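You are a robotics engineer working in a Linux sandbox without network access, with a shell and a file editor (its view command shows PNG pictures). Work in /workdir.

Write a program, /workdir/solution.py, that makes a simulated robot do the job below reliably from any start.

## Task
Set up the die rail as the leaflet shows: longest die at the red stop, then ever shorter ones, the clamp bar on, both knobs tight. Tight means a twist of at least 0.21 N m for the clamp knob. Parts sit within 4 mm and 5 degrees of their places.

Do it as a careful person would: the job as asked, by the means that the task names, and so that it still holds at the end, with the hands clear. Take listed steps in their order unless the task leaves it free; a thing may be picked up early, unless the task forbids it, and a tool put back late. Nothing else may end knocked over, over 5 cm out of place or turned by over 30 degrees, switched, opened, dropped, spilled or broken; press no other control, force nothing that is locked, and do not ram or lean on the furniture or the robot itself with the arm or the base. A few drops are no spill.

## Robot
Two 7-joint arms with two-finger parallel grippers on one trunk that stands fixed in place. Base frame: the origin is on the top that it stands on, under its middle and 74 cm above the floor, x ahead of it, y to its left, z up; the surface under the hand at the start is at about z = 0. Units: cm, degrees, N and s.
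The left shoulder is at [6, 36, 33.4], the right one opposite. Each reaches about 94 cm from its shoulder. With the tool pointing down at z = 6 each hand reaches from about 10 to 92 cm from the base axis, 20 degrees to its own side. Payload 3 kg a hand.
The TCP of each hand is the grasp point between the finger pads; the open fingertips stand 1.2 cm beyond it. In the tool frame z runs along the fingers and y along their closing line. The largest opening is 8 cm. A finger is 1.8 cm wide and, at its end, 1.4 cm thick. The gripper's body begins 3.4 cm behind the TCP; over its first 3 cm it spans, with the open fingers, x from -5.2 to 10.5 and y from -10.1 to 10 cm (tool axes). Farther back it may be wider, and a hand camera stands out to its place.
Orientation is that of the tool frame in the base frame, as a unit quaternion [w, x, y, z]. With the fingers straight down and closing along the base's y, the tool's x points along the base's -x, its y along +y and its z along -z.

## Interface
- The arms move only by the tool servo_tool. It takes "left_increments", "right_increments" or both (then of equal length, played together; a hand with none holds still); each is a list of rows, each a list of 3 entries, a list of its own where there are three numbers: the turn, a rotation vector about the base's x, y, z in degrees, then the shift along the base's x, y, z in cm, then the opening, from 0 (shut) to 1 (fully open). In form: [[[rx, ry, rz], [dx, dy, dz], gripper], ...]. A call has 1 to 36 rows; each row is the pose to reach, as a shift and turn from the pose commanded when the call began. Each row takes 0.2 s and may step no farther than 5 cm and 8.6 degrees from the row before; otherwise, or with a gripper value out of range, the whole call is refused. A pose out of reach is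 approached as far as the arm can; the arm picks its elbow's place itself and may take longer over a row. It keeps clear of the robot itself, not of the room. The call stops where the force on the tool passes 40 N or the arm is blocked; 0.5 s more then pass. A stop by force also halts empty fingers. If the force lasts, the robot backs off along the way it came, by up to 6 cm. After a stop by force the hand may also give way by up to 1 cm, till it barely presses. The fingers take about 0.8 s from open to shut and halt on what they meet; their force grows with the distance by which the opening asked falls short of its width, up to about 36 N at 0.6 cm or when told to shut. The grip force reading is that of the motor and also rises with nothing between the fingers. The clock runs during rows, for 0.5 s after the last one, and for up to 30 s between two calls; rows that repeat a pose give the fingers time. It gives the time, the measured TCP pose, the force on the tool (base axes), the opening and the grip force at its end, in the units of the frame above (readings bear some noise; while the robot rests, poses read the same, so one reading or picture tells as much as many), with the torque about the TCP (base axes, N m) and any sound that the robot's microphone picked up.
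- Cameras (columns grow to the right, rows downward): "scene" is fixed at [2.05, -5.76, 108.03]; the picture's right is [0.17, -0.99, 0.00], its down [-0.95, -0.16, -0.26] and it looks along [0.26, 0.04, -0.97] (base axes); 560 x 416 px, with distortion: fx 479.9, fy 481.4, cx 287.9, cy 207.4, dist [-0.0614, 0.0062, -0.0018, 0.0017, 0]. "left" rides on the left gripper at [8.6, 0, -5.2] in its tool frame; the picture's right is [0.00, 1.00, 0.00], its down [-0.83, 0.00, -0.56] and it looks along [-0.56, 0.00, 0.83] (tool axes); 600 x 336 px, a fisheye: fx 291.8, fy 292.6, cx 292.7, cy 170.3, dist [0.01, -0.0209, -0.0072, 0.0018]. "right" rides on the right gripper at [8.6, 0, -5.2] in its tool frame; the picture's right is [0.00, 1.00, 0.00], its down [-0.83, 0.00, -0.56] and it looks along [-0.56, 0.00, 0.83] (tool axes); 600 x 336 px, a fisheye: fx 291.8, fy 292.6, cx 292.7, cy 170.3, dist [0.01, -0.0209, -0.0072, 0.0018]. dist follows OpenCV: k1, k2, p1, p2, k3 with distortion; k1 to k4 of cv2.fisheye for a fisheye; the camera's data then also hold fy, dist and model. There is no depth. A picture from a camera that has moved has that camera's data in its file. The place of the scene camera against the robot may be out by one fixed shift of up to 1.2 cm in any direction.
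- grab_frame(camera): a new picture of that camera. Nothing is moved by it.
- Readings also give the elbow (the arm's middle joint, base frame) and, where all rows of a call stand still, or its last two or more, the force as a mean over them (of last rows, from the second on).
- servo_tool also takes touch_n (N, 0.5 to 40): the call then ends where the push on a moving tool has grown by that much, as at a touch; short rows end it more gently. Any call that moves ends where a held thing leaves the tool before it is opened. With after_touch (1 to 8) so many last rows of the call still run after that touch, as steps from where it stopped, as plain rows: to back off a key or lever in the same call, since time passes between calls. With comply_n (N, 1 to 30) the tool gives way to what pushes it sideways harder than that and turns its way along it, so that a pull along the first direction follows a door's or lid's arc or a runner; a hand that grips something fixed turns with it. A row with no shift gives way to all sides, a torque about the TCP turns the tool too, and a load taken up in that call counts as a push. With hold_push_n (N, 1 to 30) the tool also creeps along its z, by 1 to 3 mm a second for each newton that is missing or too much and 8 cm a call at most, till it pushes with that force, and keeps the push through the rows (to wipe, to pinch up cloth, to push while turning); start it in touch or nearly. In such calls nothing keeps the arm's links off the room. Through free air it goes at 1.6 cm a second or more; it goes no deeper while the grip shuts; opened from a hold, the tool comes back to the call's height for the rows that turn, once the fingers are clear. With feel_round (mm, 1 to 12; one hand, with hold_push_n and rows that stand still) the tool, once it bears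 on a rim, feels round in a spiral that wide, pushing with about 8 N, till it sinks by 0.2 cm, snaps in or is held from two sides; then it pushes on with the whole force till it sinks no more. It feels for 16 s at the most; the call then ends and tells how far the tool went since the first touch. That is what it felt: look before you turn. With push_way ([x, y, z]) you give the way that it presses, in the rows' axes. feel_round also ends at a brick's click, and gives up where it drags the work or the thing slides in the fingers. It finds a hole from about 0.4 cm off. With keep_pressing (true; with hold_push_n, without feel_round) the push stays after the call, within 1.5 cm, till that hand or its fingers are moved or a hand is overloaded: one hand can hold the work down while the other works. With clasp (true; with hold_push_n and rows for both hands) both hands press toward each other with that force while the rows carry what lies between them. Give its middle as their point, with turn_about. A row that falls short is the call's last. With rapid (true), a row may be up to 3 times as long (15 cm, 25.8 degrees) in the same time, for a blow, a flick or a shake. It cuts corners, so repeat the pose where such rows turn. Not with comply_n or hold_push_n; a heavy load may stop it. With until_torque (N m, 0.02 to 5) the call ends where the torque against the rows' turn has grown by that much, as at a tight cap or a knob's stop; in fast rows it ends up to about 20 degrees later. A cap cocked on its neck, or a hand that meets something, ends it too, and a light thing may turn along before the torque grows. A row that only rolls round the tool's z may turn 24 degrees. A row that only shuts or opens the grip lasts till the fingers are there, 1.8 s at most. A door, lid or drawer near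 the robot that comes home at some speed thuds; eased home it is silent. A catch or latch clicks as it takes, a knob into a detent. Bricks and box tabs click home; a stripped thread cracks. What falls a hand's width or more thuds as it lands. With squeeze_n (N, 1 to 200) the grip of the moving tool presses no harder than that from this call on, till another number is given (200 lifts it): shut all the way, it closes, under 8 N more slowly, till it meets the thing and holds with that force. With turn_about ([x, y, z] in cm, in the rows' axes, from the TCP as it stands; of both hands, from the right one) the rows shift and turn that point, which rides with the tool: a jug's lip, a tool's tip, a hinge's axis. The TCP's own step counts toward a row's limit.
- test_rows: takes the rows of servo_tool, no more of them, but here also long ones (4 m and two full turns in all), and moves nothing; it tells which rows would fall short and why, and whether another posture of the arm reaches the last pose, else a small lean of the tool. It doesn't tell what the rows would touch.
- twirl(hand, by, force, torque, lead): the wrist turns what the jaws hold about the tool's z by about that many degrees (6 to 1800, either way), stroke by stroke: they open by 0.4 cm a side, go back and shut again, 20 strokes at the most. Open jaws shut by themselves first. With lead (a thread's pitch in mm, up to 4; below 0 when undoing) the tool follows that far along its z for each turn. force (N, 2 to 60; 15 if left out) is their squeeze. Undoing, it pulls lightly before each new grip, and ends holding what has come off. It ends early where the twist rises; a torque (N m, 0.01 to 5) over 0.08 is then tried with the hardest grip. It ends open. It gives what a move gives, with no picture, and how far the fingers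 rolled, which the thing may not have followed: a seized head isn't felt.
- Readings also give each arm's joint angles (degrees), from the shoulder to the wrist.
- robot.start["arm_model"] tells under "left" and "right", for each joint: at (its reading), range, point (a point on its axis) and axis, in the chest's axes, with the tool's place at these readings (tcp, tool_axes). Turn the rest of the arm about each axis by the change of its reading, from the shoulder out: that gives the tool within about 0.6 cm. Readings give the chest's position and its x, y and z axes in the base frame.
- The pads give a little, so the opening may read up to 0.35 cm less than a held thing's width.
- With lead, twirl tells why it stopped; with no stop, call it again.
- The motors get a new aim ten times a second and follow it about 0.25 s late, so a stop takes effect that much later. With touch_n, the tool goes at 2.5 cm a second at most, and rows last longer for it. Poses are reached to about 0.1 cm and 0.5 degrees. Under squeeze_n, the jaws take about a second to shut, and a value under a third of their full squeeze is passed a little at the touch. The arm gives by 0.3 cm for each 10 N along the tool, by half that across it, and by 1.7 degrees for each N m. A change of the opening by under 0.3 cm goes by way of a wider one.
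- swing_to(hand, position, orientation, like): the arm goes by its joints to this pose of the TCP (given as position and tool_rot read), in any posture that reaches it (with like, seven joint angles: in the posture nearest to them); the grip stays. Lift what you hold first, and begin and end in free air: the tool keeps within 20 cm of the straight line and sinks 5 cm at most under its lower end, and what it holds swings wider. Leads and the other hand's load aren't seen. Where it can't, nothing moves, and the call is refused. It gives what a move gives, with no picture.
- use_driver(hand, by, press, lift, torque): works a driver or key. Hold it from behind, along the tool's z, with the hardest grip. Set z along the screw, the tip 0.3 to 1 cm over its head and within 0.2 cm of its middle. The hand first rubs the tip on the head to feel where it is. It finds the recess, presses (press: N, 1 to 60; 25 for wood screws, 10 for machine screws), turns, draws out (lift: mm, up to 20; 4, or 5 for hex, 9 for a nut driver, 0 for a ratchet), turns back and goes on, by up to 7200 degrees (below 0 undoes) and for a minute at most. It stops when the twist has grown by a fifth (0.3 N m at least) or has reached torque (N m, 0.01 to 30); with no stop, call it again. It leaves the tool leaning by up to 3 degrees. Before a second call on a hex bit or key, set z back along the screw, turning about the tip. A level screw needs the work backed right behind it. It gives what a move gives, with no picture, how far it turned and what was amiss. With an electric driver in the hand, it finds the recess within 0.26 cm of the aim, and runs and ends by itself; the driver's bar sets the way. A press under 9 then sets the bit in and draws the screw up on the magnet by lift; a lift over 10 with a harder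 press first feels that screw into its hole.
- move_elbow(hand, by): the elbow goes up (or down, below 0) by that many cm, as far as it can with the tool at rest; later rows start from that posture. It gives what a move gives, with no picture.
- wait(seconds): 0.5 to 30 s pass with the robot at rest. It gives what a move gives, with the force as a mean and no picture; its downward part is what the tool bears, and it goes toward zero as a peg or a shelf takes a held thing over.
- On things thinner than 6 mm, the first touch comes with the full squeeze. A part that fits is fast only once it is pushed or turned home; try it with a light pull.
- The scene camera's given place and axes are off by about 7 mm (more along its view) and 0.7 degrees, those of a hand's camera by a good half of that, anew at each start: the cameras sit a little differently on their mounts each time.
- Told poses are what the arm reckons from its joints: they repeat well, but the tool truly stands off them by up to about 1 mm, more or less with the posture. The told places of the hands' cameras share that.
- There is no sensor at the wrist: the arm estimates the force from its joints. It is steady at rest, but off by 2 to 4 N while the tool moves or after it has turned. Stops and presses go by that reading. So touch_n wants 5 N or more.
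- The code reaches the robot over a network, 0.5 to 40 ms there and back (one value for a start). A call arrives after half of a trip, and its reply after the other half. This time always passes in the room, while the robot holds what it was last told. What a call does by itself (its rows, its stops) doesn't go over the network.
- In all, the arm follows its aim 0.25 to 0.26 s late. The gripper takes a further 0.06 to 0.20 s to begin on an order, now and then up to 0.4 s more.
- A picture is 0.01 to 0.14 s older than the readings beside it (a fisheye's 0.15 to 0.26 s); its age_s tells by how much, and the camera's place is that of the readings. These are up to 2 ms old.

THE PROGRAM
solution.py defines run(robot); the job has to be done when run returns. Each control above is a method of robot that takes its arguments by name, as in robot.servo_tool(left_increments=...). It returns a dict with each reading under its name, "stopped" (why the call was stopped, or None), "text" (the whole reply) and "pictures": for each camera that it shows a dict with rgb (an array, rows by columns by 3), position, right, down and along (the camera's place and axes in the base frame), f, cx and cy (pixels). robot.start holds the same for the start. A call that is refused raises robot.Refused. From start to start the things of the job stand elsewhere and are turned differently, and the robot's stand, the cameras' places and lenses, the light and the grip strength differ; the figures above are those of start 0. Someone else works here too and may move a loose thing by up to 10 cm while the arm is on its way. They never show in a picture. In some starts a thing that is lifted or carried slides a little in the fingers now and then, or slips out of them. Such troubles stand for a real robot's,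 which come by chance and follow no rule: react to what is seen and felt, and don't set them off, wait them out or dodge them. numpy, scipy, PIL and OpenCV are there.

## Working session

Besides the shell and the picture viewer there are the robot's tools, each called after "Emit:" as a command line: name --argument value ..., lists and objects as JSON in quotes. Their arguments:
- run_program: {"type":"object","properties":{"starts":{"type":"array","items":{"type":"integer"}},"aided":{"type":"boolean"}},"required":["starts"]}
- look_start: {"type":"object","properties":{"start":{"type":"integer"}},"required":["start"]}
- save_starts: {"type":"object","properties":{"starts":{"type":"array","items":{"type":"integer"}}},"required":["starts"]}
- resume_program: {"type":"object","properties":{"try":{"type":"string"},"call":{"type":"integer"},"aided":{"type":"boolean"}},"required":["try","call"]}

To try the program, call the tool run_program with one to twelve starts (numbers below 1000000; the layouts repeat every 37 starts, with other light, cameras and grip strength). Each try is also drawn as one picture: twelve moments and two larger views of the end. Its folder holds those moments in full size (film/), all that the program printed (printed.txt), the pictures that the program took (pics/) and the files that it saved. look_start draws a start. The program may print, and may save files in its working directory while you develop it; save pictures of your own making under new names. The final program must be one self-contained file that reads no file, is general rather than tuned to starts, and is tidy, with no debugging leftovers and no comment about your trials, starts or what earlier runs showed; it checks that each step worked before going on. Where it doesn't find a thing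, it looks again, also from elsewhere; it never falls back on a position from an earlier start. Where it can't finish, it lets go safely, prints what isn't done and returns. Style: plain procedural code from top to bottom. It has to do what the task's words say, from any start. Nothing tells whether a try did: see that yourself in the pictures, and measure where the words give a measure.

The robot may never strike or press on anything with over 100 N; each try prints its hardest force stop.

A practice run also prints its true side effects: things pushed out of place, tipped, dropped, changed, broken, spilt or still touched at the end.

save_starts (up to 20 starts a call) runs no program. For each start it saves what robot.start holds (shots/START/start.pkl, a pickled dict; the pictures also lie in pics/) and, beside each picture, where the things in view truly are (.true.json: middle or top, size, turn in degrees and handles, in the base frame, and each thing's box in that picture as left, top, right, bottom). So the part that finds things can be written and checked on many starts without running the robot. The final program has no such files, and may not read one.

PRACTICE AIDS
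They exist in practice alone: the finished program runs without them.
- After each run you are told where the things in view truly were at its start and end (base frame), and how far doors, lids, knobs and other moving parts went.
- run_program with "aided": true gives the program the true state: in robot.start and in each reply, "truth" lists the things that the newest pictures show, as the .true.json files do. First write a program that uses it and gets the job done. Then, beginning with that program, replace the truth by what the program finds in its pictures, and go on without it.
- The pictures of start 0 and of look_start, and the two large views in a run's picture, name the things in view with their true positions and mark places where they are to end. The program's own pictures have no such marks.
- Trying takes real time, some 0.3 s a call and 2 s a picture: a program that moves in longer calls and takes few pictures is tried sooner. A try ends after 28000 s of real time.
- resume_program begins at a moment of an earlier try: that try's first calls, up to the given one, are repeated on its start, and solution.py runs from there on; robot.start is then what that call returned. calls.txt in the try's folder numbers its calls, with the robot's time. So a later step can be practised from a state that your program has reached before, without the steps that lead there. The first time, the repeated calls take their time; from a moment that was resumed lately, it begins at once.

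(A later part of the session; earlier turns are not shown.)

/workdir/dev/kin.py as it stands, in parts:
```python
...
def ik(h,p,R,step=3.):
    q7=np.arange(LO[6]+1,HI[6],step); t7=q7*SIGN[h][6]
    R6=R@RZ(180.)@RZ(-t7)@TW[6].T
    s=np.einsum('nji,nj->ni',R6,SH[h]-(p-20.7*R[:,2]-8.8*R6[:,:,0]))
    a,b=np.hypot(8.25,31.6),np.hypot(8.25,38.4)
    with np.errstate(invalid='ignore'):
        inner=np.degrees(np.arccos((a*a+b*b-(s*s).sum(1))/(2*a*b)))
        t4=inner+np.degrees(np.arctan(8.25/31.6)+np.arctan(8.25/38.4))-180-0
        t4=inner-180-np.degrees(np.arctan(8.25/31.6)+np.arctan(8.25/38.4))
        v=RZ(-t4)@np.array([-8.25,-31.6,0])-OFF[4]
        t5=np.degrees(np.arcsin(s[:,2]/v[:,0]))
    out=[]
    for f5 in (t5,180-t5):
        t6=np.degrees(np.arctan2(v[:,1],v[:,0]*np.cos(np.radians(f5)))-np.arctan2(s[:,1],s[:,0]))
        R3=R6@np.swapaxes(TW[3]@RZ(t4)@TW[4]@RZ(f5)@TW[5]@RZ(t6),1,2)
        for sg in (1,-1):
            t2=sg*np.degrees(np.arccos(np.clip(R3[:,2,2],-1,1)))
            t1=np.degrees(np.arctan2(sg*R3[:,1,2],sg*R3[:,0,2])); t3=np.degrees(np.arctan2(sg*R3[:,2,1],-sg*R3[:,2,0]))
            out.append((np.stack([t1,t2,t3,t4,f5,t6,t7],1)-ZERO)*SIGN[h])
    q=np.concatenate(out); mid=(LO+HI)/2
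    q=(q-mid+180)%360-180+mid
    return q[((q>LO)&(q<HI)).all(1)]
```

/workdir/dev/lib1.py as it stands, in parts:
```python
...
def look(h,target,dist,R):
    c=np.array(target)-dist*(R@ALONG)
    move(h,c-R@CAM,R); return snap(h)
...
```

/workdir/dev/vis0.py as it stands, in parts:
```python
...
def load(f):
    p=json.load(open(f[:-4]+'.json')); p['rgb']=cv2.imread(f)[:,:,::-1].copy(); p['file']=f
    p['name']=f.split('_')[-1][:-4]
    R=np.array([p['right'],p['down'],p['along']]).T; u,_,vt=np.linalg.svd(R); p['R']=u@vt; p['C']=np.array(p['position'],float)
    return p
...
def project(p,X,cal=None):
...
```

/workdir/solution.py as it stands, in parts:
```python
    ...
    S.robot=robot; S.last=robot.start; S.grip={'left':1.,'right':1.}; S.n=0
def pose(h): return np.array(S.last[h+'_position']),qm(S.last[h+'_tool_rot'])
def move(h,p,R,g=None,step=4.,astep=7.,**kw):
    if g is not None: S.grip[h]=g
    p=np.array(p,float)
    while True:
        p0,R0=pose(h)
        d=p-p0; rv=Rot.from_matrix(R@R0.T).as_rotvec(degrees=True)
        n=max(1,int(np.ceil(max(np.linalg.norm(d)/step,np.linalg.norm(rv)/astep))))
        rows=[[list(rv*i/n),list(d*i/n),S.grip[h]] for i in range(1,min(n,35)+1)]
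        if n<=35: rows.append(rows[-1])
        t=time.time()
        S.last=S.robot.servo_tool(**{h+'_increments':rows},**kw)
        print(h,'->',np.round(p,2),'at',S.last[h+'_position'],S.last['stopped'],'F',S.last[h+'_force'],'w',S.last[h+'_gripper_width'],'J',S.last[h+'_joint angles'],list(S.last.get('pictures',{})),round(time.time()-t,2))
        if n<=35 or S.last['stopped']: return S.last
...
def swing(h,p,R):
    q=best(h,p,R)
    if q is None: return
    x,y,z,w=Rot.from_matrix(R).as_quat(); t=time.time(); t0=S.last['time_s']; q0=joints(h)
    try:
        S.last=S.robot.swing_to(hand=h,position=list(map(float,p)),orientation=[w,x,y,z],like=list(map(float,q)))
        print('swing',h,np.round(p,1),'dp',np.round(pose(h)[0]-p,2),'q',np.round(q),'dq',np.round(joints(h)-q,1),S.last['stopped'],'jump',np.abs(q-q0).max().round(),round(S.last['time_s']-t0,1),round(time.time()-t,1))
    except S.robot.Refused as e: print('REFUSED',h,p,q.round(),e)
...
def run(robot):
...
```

View /workdir/dev/v.png

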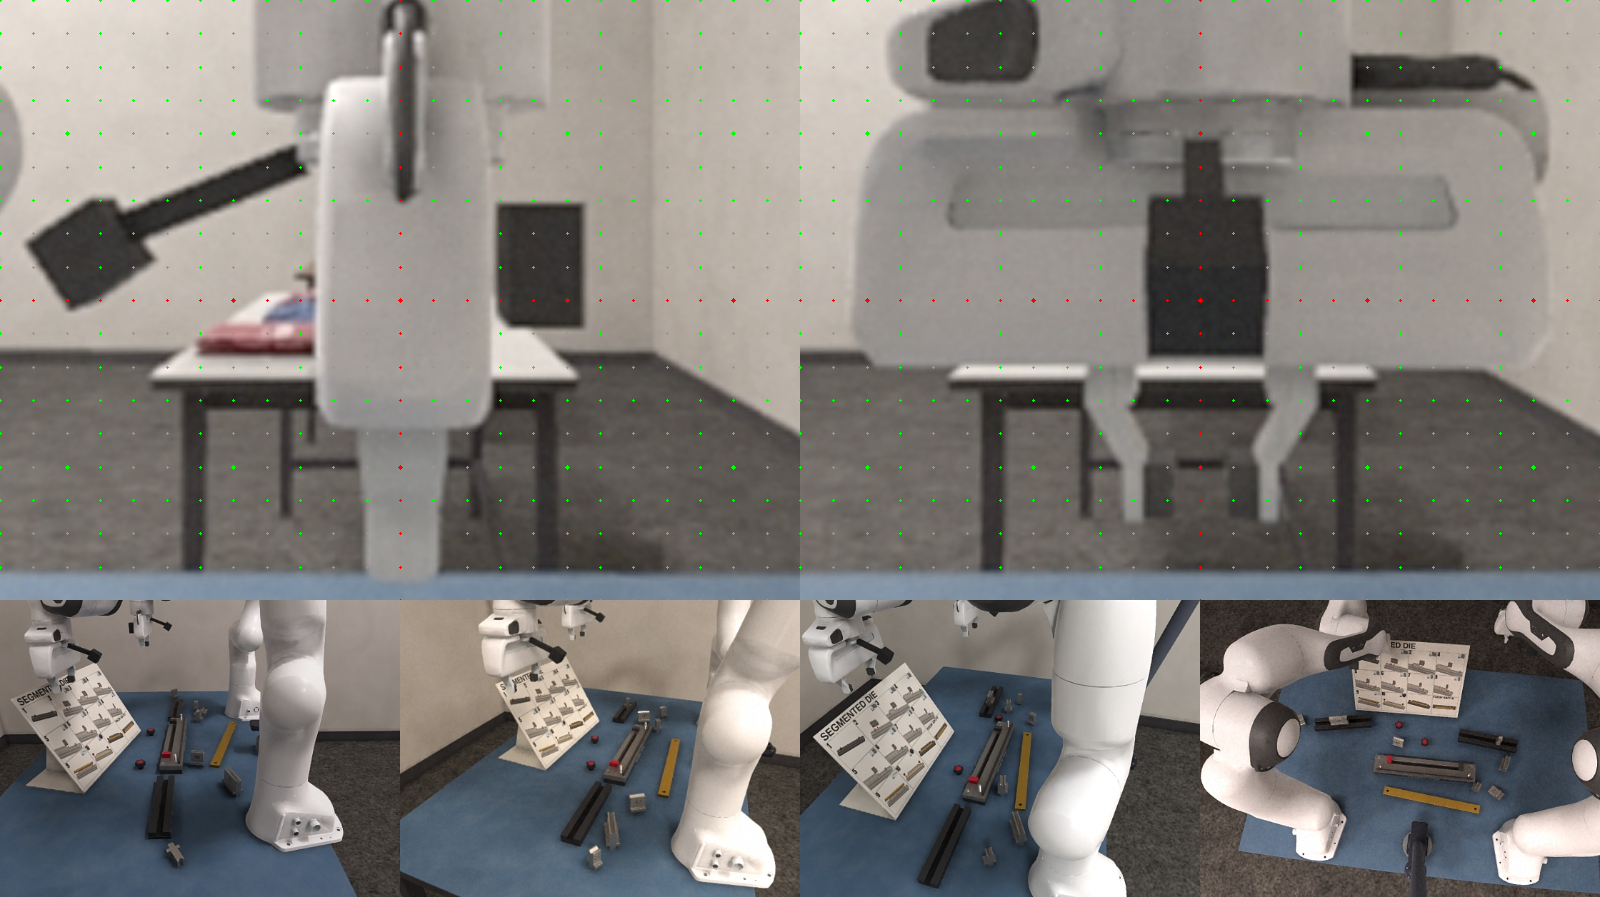

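```bash
mkdir -p /workdir/src; cd /workdir/src; cat > p0_head.py <<'E'
"""Set up the die rail: seven dies from the red stop on, the clamp bar, two tight knobs.

Lengths are in cm and angles in degrees. A pose is a 4 x 4 matrix in the base frame.
"""
import itertools

import cv2
import numpy as np
from numpy.linalg import inv, norm
from scipy.ndimage import gaussian_filter1d, map_coordinates
from scipy.spatial import cKDTree
from scipy.spatial.transform import Rotation


class Setback(Exception):
    """A step did not work out; it is tried again from a new look."""


# What is known of the robot and the table; run() fills it in.
state = {}
HANDS = ("left", "right")
OTHER = {"left": "right", "right": "left"}


# ---------------------------------------------------------------- poses

def frame(rotation=None, position=(0, 0, 0)):
    pose = np.eye(4)
    if rotation is not None:
        pose[:3, :3] = rotation
    pose[:3, 3] = position
    return pose


def shift(x=0.0, y=0.0, z=0.0):
    return frame(position=(x, y, z))


def spin(axis, angle):
    """Rotation matrices about the axis 0, 1 or 2, for one angle or many."""
    angle = np.radians(angle)
    i, j = (axis + 1) % 3, (axis + 2) % 3
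    rotation = np.zeros(np.shape(angle) + (3, 3))
    rotation[..., axis, axis] = 1
    rotation[..., i, i] = rotation[..., j, j] = np.cos(angle)
    rotation[..., j, i] = np.sin(angle)
    rotation[..., i, j] = -np.sin(angle)
    return rotation


def turn(axis, angle):
    return frame(spin("xyz".index(axis), angle))


def nudge(six):
    """The pose made of a shift and a rotation vector."""
    return frame(Rotation.from_rotvec(six[3:], degrees=True).as_matrix(), six[:3])


def rotation_vector(rotation):
    return Rotation.from_matrix(rotation[:3, :3]).as_rotvec(degrees=True)


def carry(pose, points):
    return np.asarray(points, float) @ pose[:3, :3].T + pose[:3, 3]


def heading(vector):
    return np.degrees(np.arctan2(vector[1], vector[0]))


def wrap(angle, period=360):
    return (angle + period / 2) % period - period / 2


DOWN = turn("y", 180)


# ---------------------------------------------------------------- shapes, as boxes (low corner, high corner)

DIE_LENGTHS = (7.0, 5.0, 4.0, 3.0, 2.5, 2.0, 1.5)
DIE_HEIGHT, DIE_BODY, TANG_HEIGHT = 5.2, 1.6, 1.2
RAIL_TOP, STOP_Y, STOP_TOP, RIB_TOP = 3.0, 12.66, 4.36, 3.8
STUD_X, STUD_Y, STUD_TOP = -2.4, 16.5, 5.6
SEAT_Z = RAIL_TOP - TANG_HEIGHT
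BAR_WIDTH, BAR_THICKNESS = 3.0, 1.0
KNOB_HEIGHT, KNOB_FLATS, KNOB_CAP = 2.4, 2.7, 0.9
LEAFLET_LEAN = 30

# The rail's y runs along the slot towards the red stop. A die's x runs along its length, from
# the middle of its foot. The leaflet's y runs along the lower edge of its sheet.
BOXES = {
    "rail": [((-4.45, -19, 0), (-0.65, 19, RAIL_TOP)), ((0.65, -19, 0), (2.24, 19, RAIL_TOP)),
             ((-0.65, STOP_Y, RAIL_TOP), (2.04, 14.3, STOP_TOP)),
             ((-0.65, -14.3, RAIL_TOP), (2.04, -STOP_Y, STOP_TOP)),
             ((-3.82, -18, RAIL_TOP), (-3.24, 18, RIB_TOP)), ((-4.45, -19, 0), (2.24, 19, 1.6)),
             ((-2.75, 16.15, RAIL_TOP), (-2.05, 16.85, STUD_TOP)),
             ((-2.75, -16.85, RAIL_TOP), (-2.05, -16.15, STUD_TOP))],
    "holder": [((-2.5, -11.5, 0), (-0.7, 11.5, 2.2)), ((0.7, -11.5, 0), (2.5, 11.5, 2.2)),
               ((-2.5, -11.5, 0), (2.5, 11.5, 0.8))],
    "bar": [((-1.5, -18, 0), (1.5, 18, BAR_THICKNESS))],
    "knob": [((-1.4, -1.4, 1.1), (1.4, 1.4, KNOB_HEIGHT)), ((-0.8, -0.8, 0), (0.8, 0.8, 1.1))],
    "leaflet": [((0, -21, 0), (0.4, 21, 30.4))],
}


def boxes(thing):
    if thing["kind"] != "die":
        return np.array(BOXES[thing["kind"]], float)
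    half = thing["length"] / 2
    return np.array([((-half, -0.64, 0), (half, 0.64, TANG_HEIGHT + 0.1)),
                     ((-half, -1.5, TANG_HEIGHT), (half, 1.5, 2.0)),
                     ((-half, -0.8, 1.9), (half, 0.8, DIE_HEIGHT))])


def box_surface(box_list, spacing):
    """Points spread over the faces of boxes."""
    points = []
    for low, high in box_list:
        axes = [np.linspace(a, b, int(np.ceil((b - a) / spacing)) + 1) for a, b in zip(low, high)]
        grid = np.stack(np.meshgrid(*axes), -1).reshape(-1, 3)
        points.append(grid[(np.isclose(grid, low) | np.isclose(grid, high)).any(1)])
    return np.concatenate(points)
E
cat > p1_arm.py <<'E'


# ---------------------------------------------------------------- the arms' kinematics and outline

SHOULDER = {"left": np.array([6, 36, 33.4]), "right": np.array([6, -36, 33.4])}
JOINT_SIGN = {"left": np.array([-1, 1, -1, -1, -1, -1, -1]), "right": np.array([1, 1, 1, -1, 1, -1, 1])}
JOINT_ZERO = np.array([0, 0, 0, 0, 0, 180, 0])
JOINT_LOW = np.array([-164, -99, -164, 6, -164, -33, -209.0])
JOINT_HIGH = np.array([164, 99, 164, 174, 164, 179, 119.0])
LINK_TWIST = [spin(0, angle) for angle in (0, -90, 90, 90, -90, 90, 90)]
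LINK_OFFSET = np.array([[0, 0, 0], [0, 0, 0], [0, -31.6, 0], [8.25, 0, 0], [-8.25, 38.4, 0],
                        [0, 0, 0], [8.8, 0, 0]])
TOOL_LENGTH = 20.7
PARKED = np.array([-15, -28, 0, 105, 0, 100, -15.0])

# Balls that cover an arm: link (7 is the tool), middle, radius.
BALLS = np.array([
    (0, 0, 0, -29, 7.8), (0, 0, 0, -23, 6.6), (0, 0, 0, -17, 6), (0, 0, 0, -11, 6.2),
    (0, 0, 3, -5, 6), (0, 0, -3, -5, 6), (0, 0, 7.3, 0, 5.8), (0, 0, -7.3, 0, 5.8),
    (1, 0, -7, 3, 6), (1, 0, -7, -3, 6), (1, 0, -13, 0, 6), (1, 0, -19, 0, 5.8),
    (2, 0, 0, -9, 6), (2, 3, 0, -4, 6), (3, 0, 0, 6, 5.5), (3, 0, 0, -6, 5.5),
    (3, -4, 4, 0, 6), (3, -8.25, 10, 0, 5.7), (4, 0, 0, -22, 5.5), (4, 0, 4, -17, 4.5),
    (4, 0, 8, -12, 3.2), (4, 0, 9, -6.5, 3.2), (4, 0, 8, 0, 4.8), (4, 0, 3, 0, 5),
    (5, 0, 0, 0, 5.2), (5, 4.5, 0, 0, 5.2), (5, 8.8, 3.8, 0, 4.7), (5, 8.8, -1.5, 0, 4.7),
    (7, 0, 0, -14.2, 4.7), (7, 0, 6.8, -12.3, 2.6), (7, 0, -6.8, -12.3, 2.6),
    (7, 0, 7.6, -5.6, 3), (7, 0, -7.6, -5.6, 3), (7, 0, 7.6, -8.6, 3), (7, 0, -7.6, -8.6, 3),
    (7, 0, 2.6, -6.6, 3.6), (7, 0, -2.6, -6.6, 3.6), (7, 9, 0, -6.5, 2.3), (7, -4, 0, -6.1, 2.5),
    (7, 0, 3.5, -1, 2.6), (7, 0, -3.5, -1, 2.6)])
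BALL_LINK, BALL_RADIUS = BALLS[:, 0].astype(int), BALLS[:, 4]
ARM_BALLS = np.arange(8, 31)
LOWER_BALLS, WRIST_BALLS = np.arange(12), np.arange(20, len(BALLS))
HAND_BODY = np.concatenate([
    box_surface([((-2, -10.1, -10.5), (2, 10.1, -3.3)), ((-5.2, -1.7, -7.8), (-2, 1.7, -4.4))], 1.4),
    carry(shift(9, 0, -6.5) @ turn("y", -34), box_surface([((-1.4, -1.6, -1.1), (1.4, 1.6, 1.1))], 1.2)),
    np.linspace((3, 0, -9.2), (8, 0, -7.2), 5)])
FINGER = box_surface([((-0.9, 0, -0.6), (0.9, 1.4, 1.2)), ((-1, 0.8, -1.5), (1, 2, -0.6)),
                      ((-1.05, 1.1, -3.3), (1.05, 2.6, -1.5))], 0.65)


def link_frames(hand, joints):
    """Places and rotations of the seven links and the tool, for one posture or many."""
    angles = np.asarray(joints) * JOINT_SIGN[hand] + JOINT_ZERO
    rotation = np.broadcast_to(np.eye(3), angles.shape[:-1] + (3, 3))
    place, places, rotations = SHOULDER[hand], [], []
    for i in range(7):
        place = place + rotation @ LINK_OFFSET[i]
        rotation = rotation @ LINK_TWIST[i] @ spin(2, angles[..., i])
        places.append(place)
        rotations.append(rotation)
    places.append(place + rotation[..., 2] * TOOL_LENGTH)
    rotations.append(rotation @ spin(2, 180))
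    return np.stack(places, -2), np.stack(rotations, -3)


def tool_pose(hand, joints):
    places, rotations = link_frames(hand, joints)
    return frame(rotations[-1], places[-1])


def postures(hand, pose):
    """All postures that reach a pose, in steps of the last joint."""
    last = np.arange(JOINT_LOW[6] + 1, JOINT_HIGH[6], 3.0) * JOINT_SIGN[hand][6]
    wrist_axes = pose[:3, :3] @ spin(2, 180 - last) @ LINK_TWIST[6].T
    wrist = pose[:3, 3] - TOOL_LENGTH * pose[:3, 2] - LINK_OFFSET[6, 0] * wrist_axes[:, :, 0]
    back = np.einsum("nji,nj->ni", wrist_axes, SHOULDER[hand] - wrist)
    upper, fore = LINK_OFFSET[2] - LINK_OFFSET[3], LINK_OFFSET[4]
    with np.errstate(invalid="ignore"):
        bend = np.arccos((upper @ upper + fore @ fore - (back ** 2).sum(1)) / (2 * norm(upper) * norm(fore)))
        fourth = wrap(np.degrees(bend) + heading(upper) - heading(fore) - 180 + 180)
        fourth = wrap(np.degrees(bend) - 180 - (heading(upper) + 90) * -1 - (heading(fore) - 90) - 2 * (-heading(upper) - 90))
        span = spin(2, -fourth) @ upper - fore
        roll = np.degrees(np.arcsin(back[:, 2] / span[:, 0]))
    found = []
    for fifth in (roll, 180 - roll):
        sixth = heading((span[:, 0] * np.cos(np.radians(fifth)), span[:, 1])) - heading(back.T)
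        chain = (LINK_TWIST[3] @ spin(2, fourth) @ LINK_TWIST[4] @ spin(2, fifth)
                 @ LINK_TWIST[5] @ spin(2, sixth))
        axes = wrist_axes @ np.swapaxes(chain, 1, 2)
        for side in (1, -1):
            first = heading(side * axes[:, :2, 2].T)
            second = side * np.degrees(np.arccos(np.clip(axes[:, 2, 2], -1, 1)))
            third = heading((-side * axes[:, 2, 0], side * axes[:, 2, 1]))
            found.append(np.stack([first, second, third, fourth, fifth, sixth, last], 1))
    middle = (JOINT_LOW + JOINT_HIGH) / 2
    joints = wrap((np.concatenate(found) - JOINT_ZERO) * JOINT_SIGN[hand] - middle) + middle
    return joints[((joints > JOINT_LOW + 2) & (joints < JOINT_HIGH - 2)).all(1)]


def ball_places(hand, joints):
    places, rotations = link_frames(hand, joints)
    middles = BALLS[:, 1:4].copy()
    return places[..., BALL_LINK, :] + np.einsum("...nij,nj->...ni", rotations[..., BALL_LINK, :, :], middles)
E
python3 - <<'E'
s=open('/workdir/src/p1_arm.py').read()
a=s.index("        fourth = wrap(np.degrees(bend) + heading"); b=s.index("        span =")
s=s[:a]+"        fourth = np.degrees(bend) + heading(upper) - heading(fore)\n"+s[b:]
open('/workdir/src/p1_arm.py','w').write(s)
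E
cd ../dev; cat > t1.py <<'E'
exec(open('../src/p0_head.py').read()+open('../src/p1_arm.py').read())
import vis0,pickle
q=np.array([20,10,30,120,20,50,10.]); Q=postures('left',tool_pose('left',q)); print(len(Q),np.abs(Q-q).max(1).min(),np.abs(tool_pose('left',Q[5])-tool_pose('left',q)).max())
print(tool_pose('left',PARKED).round(1), len(HAND_BODY),len(FINGER))
ims=[]
for s in (9,22,6,2):
    d=pickle.load(open(f'../shots/{s}/start.pkl','rb')); p=vis0.load(f'../shots/{s}/pics/000_scene.png'); im=cv2.resize(p['rgb'],None,fx=1.5,fy=1.5)
    for h in HANDS:
        B=ball_places(h,d[h+'_joint angles']); z=(B-p['C'])@p['R'][:,2]
        for i,(u,r,zz) in enumerate(zip(vis0.project(p,B),BALL_RADIUS,z)):
            if zz>10 and np.abs(u).max()<900: cv2.circle(im,(int(u[0]*1.5),int(u[1]*1.5)),int(1.5*r*p['f']/zz),(255,0,0) if 19<=i<=23 else (0,255,0),1)
    ims.append(im[:,:,::-1])
cv2.imwrite('v.png',np.vstack([np.hstack(ims[:2]),np.hstack(ims[2:])]))
E
python3 t1.py
```

```text
51 5.629536747691333 1.4210854715202004e-14
[[-1.  -0.   0.1 42.6]
 [ 0.   1.   0.  45.8]
 [-0.1  0.  -1.  61.6]
 [ 0.   0.   0.   1. ]] 413 166
```

View /workdir/dev/v.png

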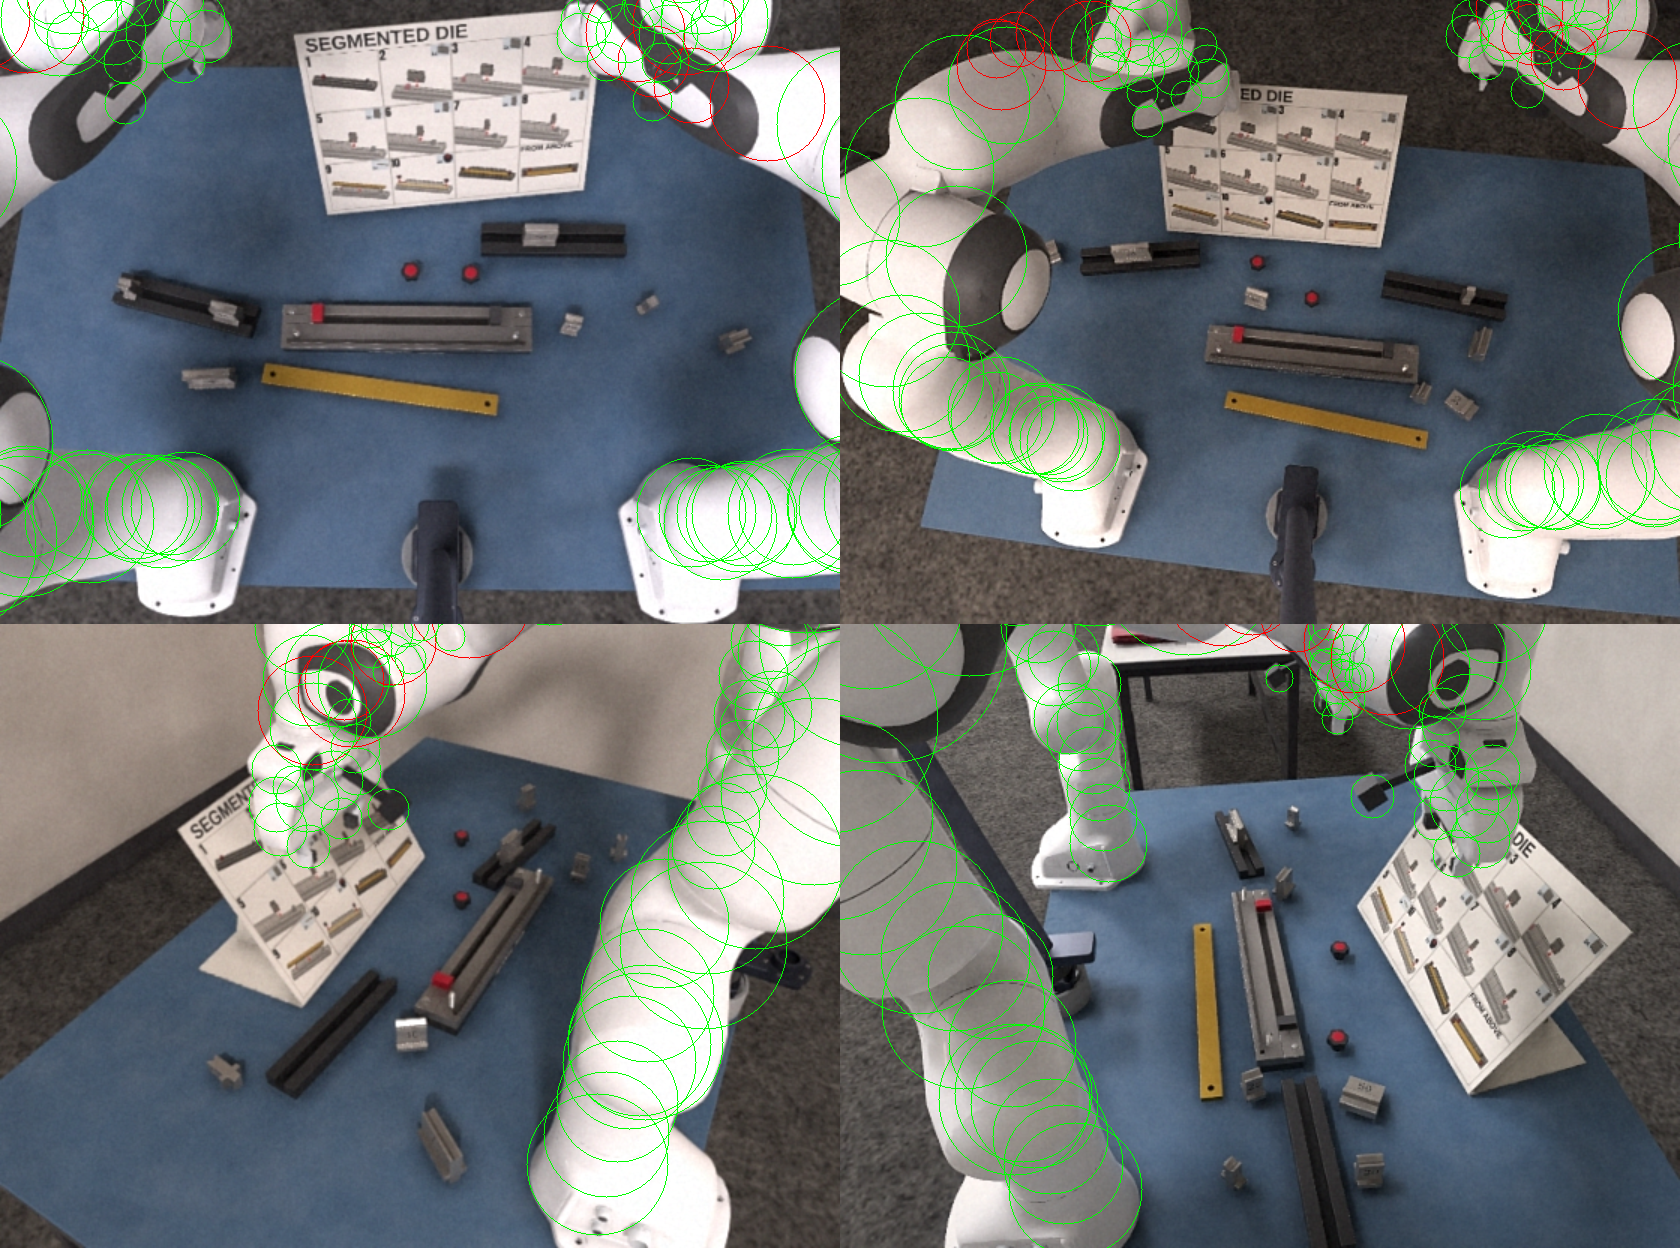

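```bash
cd /workdir/src; python3 - <<'E'
s=open('p1_arm.py').read()
s=s.replace('''    middles = BALLS[:, 1:4].copy()
''','''    middles = BALLS[:, 1:4] * np.where((BALL_LINK == 4)[:, None] & (hand == "left"), (1, -1, 1), 1)
''')
open('p1_arm.py','w').write(s)
E
cat > p2_plan.py <<'E'


# ---------------------------------------------------------------- clearances and ways

# The robot's middle post and the feet of its arms.
ROBOT_BOXES = np.array([((-8, -4.8, 0), (4.5, 4.8, 14)), ((-14, -4, 0), (0, 4, 70)),
                        ((-10, 26.5, 0), (7, 45.5, 2)), ((-10, -45.5, 0), (7, -26.5, 2))], float)


def obstacles(things):
    """The boxes of things and of the robot's stand, as arrays of axes, middles and half sizes."""
    parts = [(np.eye(4), box) for box in ROBOT_BOXES]
    for thing in things:
        pose = thing["pose"]
        if thing["kind"] == "leaflet":
            parts.append((pose @ turn("y", -LEAFLET_LEAN), np.array(((12, -21, 0), (20, 21, 20)))))
        parts += [(pose, box) for box in boxes(thing)]
    return (np.array([pose[:3, :3] for pose, _ in parts]),
            np.array([carry(pose, box.mean(0)) for pose, box in parts]),
            np.array([(box[1] - box[0]) / 2 for _, box in parts]))


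def all_but(*left_out):
    return [thing for thing in state["things"] if not any(thing is other for other in left_out)]


def box_gaps(points, solid):
    """Distance from each point to each box; below zero inside it."""
    axes, middles, halves = solid
    local = (points.reshape(-1, 3) @ np.hstack(axes)).reshape(-1, len(axes), 3)
    outside = np.abs(local - np.einsum("ni,nij->nj", middles, axes)) - halves
    gaps = np.sqrt((np.maximum(outside, 0) ** 2).sum(2)) + np.minimum(outside.max(2), 0)
    return gaps.reshape(points.shape[:-1] + (len(axes),))


def cloud_gap(points, solid, cap=4.0):
    """Least distance from some points to the boxes, up to a cap."""
    axes, middles, halves = solid
    reach = np.einsum("nij,nj->ni", np.abs(axes), halves) + cap
    near = ((middles + reach > points.min(0)) & (middles - reach < points.max(0))).all(1)
    if not near.any():
        return cap
    return min(cap, box_gaps(points, (axes[near], middles[near], halves[near])).min())


def finger_points(opening):
    one = FINGER + (0, opening / 2, 0)
    return np.concatenate([one, one * (1, -1, 1)])


def hand_gap(pose, opening, solid):
    """Clearance of a hand; the fingers, whose place is known best, count as 0.3 cm slimmer."""
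    body, fingers = carry(pose, HAND_BODY), carry(pose, finger_points(opening))
    return min(cloud_gap(body, solid), body[:, 2].min(),
               cloud_gap(fingers, solid) + 0.3, fingers[:, 2].min() + 0.5)


def arm_gap(hand, joints, solid, other_joints, balls=ARM_BALLS):
    """Clearance of an arm from the table, the boxes, itself and the other arm, for each posture."""
    places = ball_places(hand, joints)
    some = places[:, balls]
    room = (np.minimum(box_gaps(some, solid).min(2), some[..., 2]) - BALL_RADIUS[balls]).min(1)
    own = norm(places[:, WRIST_BALLS, None] - places[:, None, LOWER_BALLS], axis=3)
    own = (own - BALL_RADIUS[WRIST_BALLS, None] - BALL_RADIUS[LOWER_BALLS]).min((1, 2))
    others = ball_places(OTHER[hand], other_joints)
    squares = (places ** 2).sum(2)[..., None] + (others ** 2).sum(1) - 2 * places @ others.T
    apart = (np.sqrt(np.maximum(squares, 0)) - BALL_RADIUS[:, None] - BALL_RADIUS).min((1, 2))
    return np.minimum(room, np.minimum(own, apart) - ROBOT_MARGIN)


ROBOT_MARGIN = 0.0


def awkwardness(joints):
    """How far postures are from a relaxed one, with room at every joint."""
    room = np.minimum(joints - JOINT_LOW, JOINT_HIGH - joints)
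    tight = np.clip((25, 20, 25, 14, 25, 20, 20) - room, 0, None) / (25, 20, 25, 14, 25, 20, 20)
    stretched = np.clip(50 - joints[..., 3], 0, None) / 15
    return (6 * (tight ** 2).sum(-1) + stretched ** 2 + (joints[..., 2] / 90) ** 2
            + (joints[..., 4] / 90) ** 2 + 0.3 * (joints[..., 0] / 90) ** 2)


def best_posture(hand, poses, solid, other_joints=PARKED, start=None):
    """The best posture for the first pose from which the others follow smoothly, and its cost."""
    firsts = latest = postures(hand, poses[0])
    if start is not None:
        firsts = latest = firsts[np.abs(firsts - start).max(1) < 12]
    stages = [latest]
    for pose in poses[1:]:
        options = postures(hand, pose)
        if not len(options) or not len(latest):
            return None, np.inf
        steps = norm(latest[:, None] - options, axis=2)
        smooth = steps.min(1) < 45
        latest = options[steps.argmin(1)[smooth]]
        stages = [stage[smooth] for stage in stages] + [latest]
    if not len(latest):
        return None, np.inf
    stages = np.array(stages)
    costs = awkwardness(stages).max(0)
    order = np.argsort(costs)
    order = np.union1d(order[:16:2], order[::max(1, len(order) // 16)])
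    gaps = arm_gap(hand, stages[:, order].reshape(-1, 7), solid, other_joints).reshape(len(poses), -1).min(0)
    costs = np.where(gaps > 1, costs[order] + np.clip(4 - gaps, 0, None) ** 2 / 3, np.inf)
    if not np.isfinite(costs.min()):
        return None, np.inf
    return stages[0, order[costs.argmin()]], costs.min()


def way_gaps(hand, joints, solid):
    """Clearance of the whole arm and of what it holds, for each posture."""
    gaps = arm_gap(hand, joints, solid, joints_of(OTHER[hand]), np.arange(8, len(BALLS)))
    held = state["held"][hand]
    if held:
        places, rotations = link_frames(hand, joints)
        points = carry(held["in_hand"], box_surface(boxes(held), 3))
        points = points @ np.swapaxes(rotations[:, -1], 1, 2) + places[:, -1:]
        gaps = np.minimum(gaps, np.minimum(box_gaps(points, solid).min(2), points[..., 2]).min(1))
    return gaps


def find_way(hand, start, goal):
    """Postures that lead to the goal by straight, clear steps of the joints."""
    solid = obstacles(all_but(*state["held"].values()))
    ends = np.array([start, goal])
    end_gaps = way_gaps(hand, ends, solid)

    def clear(a, b):
        line = np.linspace(a, b, int(np.abs(b - a).max() / 3) + 2)
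        from_ends = np.abs(line[:, None] - ends).max(2)
        needed = np.minimum(3, (np.minimum(end_gaps, 3) - 0.4 + from_ends / 25).min(1))
        return (way_gaps(hand, line, solid) > needed).all()

    def raised(joints):
        found = [joints]
        for height in (6, 14):
            options = postures(hand, shift(z=height) @ tool_pose(hand, joints))
            if len(options):
                found.append(options[norm(options - joints, axis=1).argmin()])
        return [option for option in found if option is joints or clear(joints, option)]

    if clear(start, goal):
        return [goal]
    firsts, lasts = raised(start), raised(goal)
    middle = (start + goal) / 2
    detours = [None] + [(1 - share) * middle + share * PARKED for share in (0.3, 0.6, 1)]
    detours += list(np.clip(middle + state["random"].normal(0, 1, (150, 7)) * np.linspace(15, 70, 150)[:, None],
                            JOINT_LOW + 15, JOINT_HIGH - 15))
    for detour in detours:
        for first, last in itertools.product(firsts, lasts) if detour is None else [(firsts[-1], lasts[-1])]:
            stops = [first] + ([] if detour is None else [detour]) + [last]
            if all(clear(a, b) for a, b in zip(stops, stops[1:])):
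                way = stops + [goal]
                return [b for a, b in zip([start] + way, way) if np.abs(b - a).max() > 0.5]
    raise Setback(f"no clear way for the {hand} arm")


# ---------------------------------------------------------------- moving

def joints_of(hand):
    return np.array(state["now"][hand + "_joint angles"])


def pose_of(hand):
    w, x, y, z = state["now"][hand + "_tool_rot"]
    return frame(Rotation.from_quat((x, y, z, w)).as_matrix(), state["now"][hand + "_position"])


def opening_of(hand):
    return state["now"][hand + "_gripper_width"]


def order(control, **arguments):
    """Call a control of the robot and keep its readings; returns why it stopped, if it did."""
    robot = state["robot"]
    try:
        state["now"] = getattr(robot, control)(**arguments)
    except robot.Refused as refusal:
        raise Setback(f"{control} was refused: {refusal}") from None
    return state["now"]["stopped"]


def rows_to(hand, target, count):
    here = pose_of(hand)
    rotation, offset = rotation_vector(target @ inv(here)), target[:3, 3] - here[:3, 3]
    return [[(rotation * i / count).tolist(), (offset * i / count).tolist(), state["grip"][hand] / 8]
            for i in range(1, count + 1)]


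def glide(targets, step=2.5, **options):
    """Move hands in straight lines to their targets, a step per row; returns why it stopped."""
    count = 1
    for hand, target in targets.items():
        here = pose_of(hand)
        count = max(count, norm(target[:3, 3] - here[:3, 3]) / step, norm(rotation_vector(target @ inv(here))) / 6)
    count = min(34, int(np.ceil(count)))
    rows = {hand + "_increments": rows_to(hand, target, count) for hand, target in targets.items()}
    return order("servo_tool", **{name: each + each[-1:] for name, each in rows.items()}, **options)


def set_grip(openings, **options):
    """Set the fingers of hands to openings in cm; 0 grips."""
    state["grip"].update(openings)
    rows = {hand + "_increments": [[[0, 0, 0], [0, 0, 0], opening / 8]] * 2 for hand, opening in openings.items()}
    order("servo_tool", **rows, **options)


def swing(hand, goal):
    """Take an arm through free air to a posture."""
    if np.abs(joints_of(hand) - goal).max() < 1:
        return
    for joints in find_way(hand, joints_of(hand), goal):
        pose = tool_pose(hand, joints)
        x, y, z, w = Rotation.from_matrix(pose[:3, :3]).as_quat().tolist()
        stopped = order("swing_to", hand=hand, position=pose[:3, 3].tolist(), orientation=[w, x, y, z],
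                        like=joints.tolist())
        if stopped:
            raise Setback(f"the {hand} arm was stopped on its way: {stopped}")


def park(hand):
    if np.abs(joints_of(hand) - PARKED).max() > 12:
        swing(hand, PARKED)
E
cat > ../dev/dbg.py <<'E'


# ---- development aids
import pickle, time, json
_order = order
def order(control, **a):
    t = time.time()
    try:
        r = _order(control, **a)
    except Setback as e:
        print('   !!', e, {k: np.round(v, 1).tolist() for k, v in a.items() if k in ('position', 'like')}); raise
    if state.get('verbose', True) and control not in ('grab_frame', 'test_rows'):
        hs = [h for h in HANDS if h + '_increments' in a or a.get('hand') == h]
        n = state['now']
        print('   .', control, round(n['time_s'], 1), {k: v for k, v in a.items() if 'incre' not in k and k not in ('position', 'orientation', 'like', 'hand')} or '',
              *[f"{h[0]} {n[h+'_position']} F{n[h+'_force']} M{n[h+'_moment']} w{n[h+'_gripper_width']} J{np.round(n[h+'_joint angles']).astype(int).tolist()}" for h in hs], r or '',
              *[l for l in n['text'].split('\n') if not l.startswith(('left', 'right', 'chest', 'time_s', 'truth', 'pictures'))])
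    return r
def snap(hand, tag=''):
    order('grab_frame', camera=hand)
    state['n'] = state.get('n', 0) + 1
    p = dict(state['now']['pictures'][hand]); p['rgb'] = cv2.imencode('.png', p['rgb'])[1]
    pickle.dump(dict(pic=p, hand=hand, now={k: v for k, v in state['now'].items() if k != 'pictures'}), open(f"s{state['n']:03d}{tag}.pkl", 'wb'))
E
cat > ../dev/e3.py <<'E'
CAMERA = shift(8.6, 0, -5.2) @ turn("y", -34)
def run(robot):
    state.update(robot=robot, now=robot.start, things=[], held={h: None for h in HANDS}, grip={h: 8 for h in HANDS}, random=np.random.default_rng(0))
    room = obstacles([])
    for hand, side in (("left", 1), ("right", -1)):
        p = pose_of(hand); p[2, 3] = max(p[2, 3], 36); glide({hand: p})
    for hand, side in (("left", 1), ("right", -1)):
        park(OTHER[hand])
        for x, y, lean in ((20, 0, 12), (42, 17, -10), (22, 34, 10), (42, 51, -10), (22, 64, 10)):
            T = shift(x, y * side, 42) @ turn("y", -lean) @ DOWN @ inv(CAMERA)
            q, c = best_posture(hand, [T], room)
            if q is None: print('none', x, y); continue
            swing(hand, q); snap(hand)
    if robot.start['left_position'][0] == 47.29:
        print(state['now']['text'])
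        h = 'right'
        swing(h, best_posture(h, [shift(35, 0, 25) @ DOWN], room)[0])
        for tgt, yaw in (((6, 0, 6), 0), ((10, 36, 6), 0), ((10, 36, 6), 90), ((10, 36, 20), 90), ((12, -36, 6), 0)):
            T = shift(*tgt) @ turn('z', yaw) @ DOWN
            try:
                r = robot.test_rows(right_increments=rows_to(h, T, 36)); print(tgt, yaw, list(r), r['text'][:700])
            except robot.Refused as e: print(e)
        T = shift(22, -12, 14) @ turn('z', 150) @ turn('y', -25) @ DOWN
        q, c = best_posture(h, [T], room); print(q, c)
        if q is not None: swing(h, q); snap(h, 'post')
        T = shift(10, -16, 16) @ turn('z', 110) @ turn('y', -25) @ DOWN
        q, c = best_posture(h, [T], room); print(q, c)
        if q is not None: swing(h, q); snap(h, 'post')
E
cd ..; cat src/p0_head.py src/p1_arm.py src/p2_plan.py dev/dbg.py dev/e3.py > solution.py
```

```text
(no output)
```

Emit:
run_program --starts '[0]' --aided true

```text
start 0: the program crashed; ended at 6 s after 5 calls; force stops 0; side effects: none; picture: runs/006_start0/film.png
truly, at the start (base frame, cm): seventy millimetre die middle [23.1, 32.1, 2.6], turned 118.0 degrees; fifty millimetre die middle [18.6, -34.5, 2.6], turned -110.0 degrees; forty millimetre die middle [26.9, 19.9, 2.6], turned 116.0 degrees; thirty millimetre die middle [27.3, -43.4, 2.6], turned -31.0 degrees; twenty five millimetre die middle [26.3, -21.9, 1.3], turned 157.0 degrees; twenty millimetre die middle [21.2, 44.7, 1.0], turned 1.0 degrees; fifteen millimetre die middle [48.7, -36.1, 2.6], turned -167.0 degrees; clamp bar middle [15.1, -2.4, 0.5], turned 83.0 degrees; clamp knob middle [45.0, 7.1, 1.2], turned -91.0 degrees; clamp knob middle [46.1, -11.9, 1.2], turned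 72.0 degrees; die leaflet middle [61.3, 5.6, 13.3], turned -94.0 degrees; die holder middle [35.0, 33.5, 1.1], turned -90.0 degrees; die holder middle [35.0, -33.5, 1.1], turned -90.0 degrees
truly, at the end (base frame, cm): seventy millimetre die middle [23.1, 32.1, 2.6], turned 118.0 degrees; fifty millimetre die middle [18.6, -34.5, 2.6], turned -110.0 degrees; forty millimetre die middle [26.9, 19.9, 2.6], turned 116.0 degrees; thirty millimetre die middle [27.3, -43.4, 2.6], turned -31.0 degrees; twenty five millimetre die middle [26.3, -21.9, 1.3], turned 157.0 degrees; twenty millimetre die middle [21.2, 44.7, 1.0], turned 1.0 degrees; fifteen millimetre die middle [48.7, -36.1, 2.6], turned -167.0 degrees; clamp bar middle [15.1, -2.4, 0.5], turned 83.0 degrees; clamp knob middle [45.0, 7.1, 1.2], turned -91.0 degrees; clamp knob middle [46.1, -11.9, 1.2], turned 72.0 degrees; die leaflet middle [61.3, 5.6, 13.3], turned -94.0 degrees
   . servo_tool 0.9  l [47.29, 20.56, 35.97] F[-1.0, 1.4, -1.2] M[-0.23, -0.14, -0.28] w8.01 J[8, -20, 11, 136, 4, 64, 17] 
   . servo_tool 1.8  r [61.66, -29.44, 36.01] F[-0.2, 0.7, -0.5] M[-0.12, 0.04, -0.12] w8.01 J[5, 1, 2, 113, 0, 66, 7] 
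   . swing_to 4.1  r [42.66, -45.8, 61.63] F[-0.9, 0.4, 0.2] M[-0.1, -0.12, -0.19] w8.01 J[-14, -28, -1, 105, 0, 100, -15] 
   . swing_to 5.7  l [25.96, 0.03, 33.9] F[-0.5, 2.3, -0.4] M[-0.29, -0.16, -0.07] w8.01 J[39, -17, 13, 134, 21, 78, 44] 
Traceback (most recent call last):
  File "solution.py", line 473, in run
    swing(hand, q); snap(hand)
    ~~~~~^^^^^^^^^
  File "solution.py", line 424, in swing
    if np.abs(joints_of(hand) - goal).max() < 1:
              ~~~~~~~~~^^^^^^
  File "solution.py", line 375, in joints_of
    return np.array(state["now"][hand + "_joint angles"])
                    ~~~~~~~~~~~~^^^^^^^^^^^^^^^^^^^^^^^^
KeyError: 'left_joint angles'
```

```bash
cd /workdir; python3 - <<'E'
s=open('src/p2_plan.py').read()
s=s.replace('''        state["now"] = getattr(robot, control)(**arguments)
''','''        state["now"] = {**state["now"], **getattr(robot, control)(**arguments)}
''')
open('src/p2_plan.py','w').write(s)
E
cat src/p0_head.py src/p1_arm.py src/p2_plan.py dev/dbg.py dev/e3.py > solution.py
```

```text
(no output)
```

Emit:
run_program --starts '[0]' --aided true

```text
start 0: the program ran to its end; ended at 32 s after 32 calls; force stops 0; side effects: none; picture: runs/007_start0/film.png
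truly, at the start (base frame, cm): seventy millimetre die middle [23.1, 32.1, 2.6], turned 118.0 degrees; fifty millimetre die middle [18.6, -34.5, 2.6], turned -110.0 degrees; forty millimetre die middle [26.9, 19.9, 2.6], turned 116.0 degrees; thirty millimetre die middle [27.3, -43.4, 2.6], turned -31.0 degrees; twenty five millimetre die middle [26.3, -21.9, 1.3], turned 157.0 degrees; twenty millimetre die middle [21.2, 44.7, 1.0], turned 1.0 degrees; fifteen millimetre die middle [48.7, -36.1, 2.6], turned -167.0 degrees; clamp bar middle [15.1, -2.4, 0.5], turned 83.0 degrees; clamp knob middle [45.0, 7.1, 1.2], turned -91.0 degrees; clamp knob middle [46.1, -11.9, 1.2], turned 72.0 degrees; die leaflet middle [61.3, 5.6, 13.3], turned -94.0 degrees; die holder middle [35.0, 33.5, 1.1], turned -90.0 degrees; die holder middle [35.0, -33.5, 1.1], turned -90.0 degrees
truly, at the end (base frame, cm): seventy millimetre die middle [23.1, 32.1, 2.6], turned 118.0 degrees; fifty millimetre die middle [18.6, -34.5, 2.6], turned -110.0 degrees; forty millimetre die middle [26.9, 19.9, 2.6], turned 116.0 degrees; thirty millimetre die middle [27.3, -43.4, 2.6], turned -31.0 degrees; twenty five millimetre die middle [26.3, -21.9, 1.3], turned 157.0 degrees; twenty millimetre die middle [21.2, 44.7, 1.0], turned 1.0 degrees; fifteen millimetre die middle [48.7, -36.1, 2.6], turned -167.0 degrees; clamp bar middle [15.1, -2.4, 0.5], turned 83.0 degrees; clamp knob middle [45.0, 7.1, 1.2], turned -91.0 degrees; clamp knob middle [46.1, -11.9, 1.2], turned 72.0 degrees; die holder middle [35.0, -33.5, 1.1], turned -90.0 degrees; die leaflet middle [61.3, 5.6, 13.3], turned -94.0 degrees
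wing_to 16.3  r [26.01, -0.02, 33.94] F[-1.4, 0.0, -0.8] M[0.03, -0.11, -0.04] w8.01 J[39, -17, 14, 134, 21, 78, 44] 
   . swing_to 17.7  r [44.61, -17.01, 32.31] F[-0.8, 0.1, -2.1] M[-0.06, 0.22, -0.1] w8.01 J[23, 7, -4, 111, 14, 104, 17] 
   . swing_to 19.9  r [27.68, -34.05, 33.76] F[-1.2, -0.2, 0.4] M[-0.02, -0.1, -0.12] w8.01 J[1, -46, 2, 155, 2, 94, 2] 
   . swing_to 22.0  r [44.57, -51.03, 32.27] F[-2.0, 0.1, -2.5] M[-0.03, 0.14, -0.02] w8.01 J[-24, 5, 9, 114, -11, 104, -13] 
   . swing_to 23.7  r [27.71, -64.0, 33.75] F[-0.5, 1.0, -0.2] M[-0.1, -0.06, 0.01] w8.01 J[-39, -24, -4, 141, -18, 82, -37] 
taken
   . swing_to 26.7  r [34.96, 0.01, 25.0] F[-0.6, 2.0, -0.2] M[-0.21, -0.12, -0.03] w8.01 J[42, -8, 10, 141, 2, 47, 50] 
(6, 0, 6) 0 ['stopped', 'text', 'right hand would fall short', 'truth', 'pictures'] right hand would fall short: row 30, 31, 32, 33, 34, 35, 36 (row 30: the arm would meet the robot's body; short by 0.7 cm and 0.0 degrees; no clear posture reaches the last pose from here)
(10, 36, 6) 0 ['stopped', 'text', 'right hand would fall short', 'truth', 'pictures'] right hand would fall short: row 25, 26, 27, 28, 29, 30, 31, 32, 33, 34, 35, 36 (row 25: the arm would meet the other arm; short by 1.3 cm and 0.0 degrees; no clear posture reaches the last pose from here)
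(10, 36, 6) 90 ['stopped', 'text', 'right hand would fall short', 'truth', 'pictures'] right hand would fall short: row 25, 26, 27, 28, 29, 30, 31, 32, 33, 34, 35, 36 (row 25: the arm would meet the other arm; short by 1.2 cm and 2.0 degrees; no clear posture reaches the last pose from here)
(10, 36, 20) 90 ['stopped', 'text', 'right hand would fall short', 'truth', 'pictures'] right hand would fall short: row 20, 21, 22, 23, 24, 25, 26, 27, 28, 29, 30, 31, 32, 33, 34, 35, 36 (row 20: the arm would meet the other arm; short by 1.2 cm and 3.0 degrees; no clear posture reaches the last pose from here)
(12, -36, 6) 0 ['stopped', 'text', 'right hand would fall short', 'truth', 'pictures'] right hand would fall short: row 18, 19, 20, 21, 22, 23, 24, 25, 26, 27, 28, 29, 30, 31, 32, 33, 34, 35, 36 (row 18: joint 2, 4 at its end (1 is at the shoulder); short by 0.5 cm and 0.0 degrees; no clear posture reaches the last pose from here)
[ -11.88204577  -34.0271234    64.80331625  166.87976071   66.66999788
   62.71406233 -154.        ] 2.521345196424442
   . swing_to 32.2  r [21.96, -12.02, 13.98] F[-0.3, 2.3, 0.4] M[-0.51, -0.06, 0.21] w8.01 J[-9, -31, 61, 167, 64, 60, -152] 
None inf
```

```bash
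cd /workdir; python3 - <<'E'
s=open('dev/dbg.py').read()
s=s.replace("import pickle, time, json\n","import pickle, time, json, builtins\nLOG = open('log.txt', 'w')\ndef log(*a): builtins.print(*a, file=LOG, flush=True)\n").replace("print('   ","log('   ")
open('dev/dbg.py','w').write(s)
E
cat src/p0_head.py src/p1_arm.py src/p2_plan.py dev/dbg.py dev/e3.py > solution.py
cd dev; cat > t2.py <<'E'
exec(''.join(open('../src/'+f).read() for f in ('p0_head.py','p1_arm.py','p2_plan.py')))
room=obstacles([])
for tgt,yaw,row in (((6, 0, 6), 0,30), ((10, 36, 6), 0,25), ((10, 36, 6), 90,25), ((10, 36, 20), 90,20)):
  for r in (row-1,row):
    f=r/36; T=shift(*(np.array([35,0,25])*(1-f)+np.array(tgt)*f))@turn('z',yaw*f)@DOWN
    Q=postures('right',T); q=Q[awkwardness(Q).argmin()]
    B=ball_places('right',q); O=ball_places('left',PARKED); d=norm(B[:,None]-O,axis=2)-BALL_RADIUS[:,None]-BALL_RADIUS
    print(r,T[:3,3].round(1),d.min().round(1),np.unravel_index(d.argmin(),d.shape),hand_gap(T,8,room).round(1))
E
python3 t2.py
```

```text
29 [11.6  0.   9.7] 16.8 (np.int64(29), np.int64(7)) 0.5
30 [10.8  0.   9.2] 16.9 (np.int64(29), np.int64(7)) -0.0Traceback (most recent call last):
  File "/workdir/dev/t2.py", line 8, in <module>
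    print(r,T[:3,3].round(1),d.min().round(1),np.unravel_index(d.argmin(),d.shape),hand_gap(T,8,room).round(1))
                                                                                   ^^^^^^^^^^^^^^^^^^^^^^^^
AttributeError: 'float' object has no attribute 'round'
```

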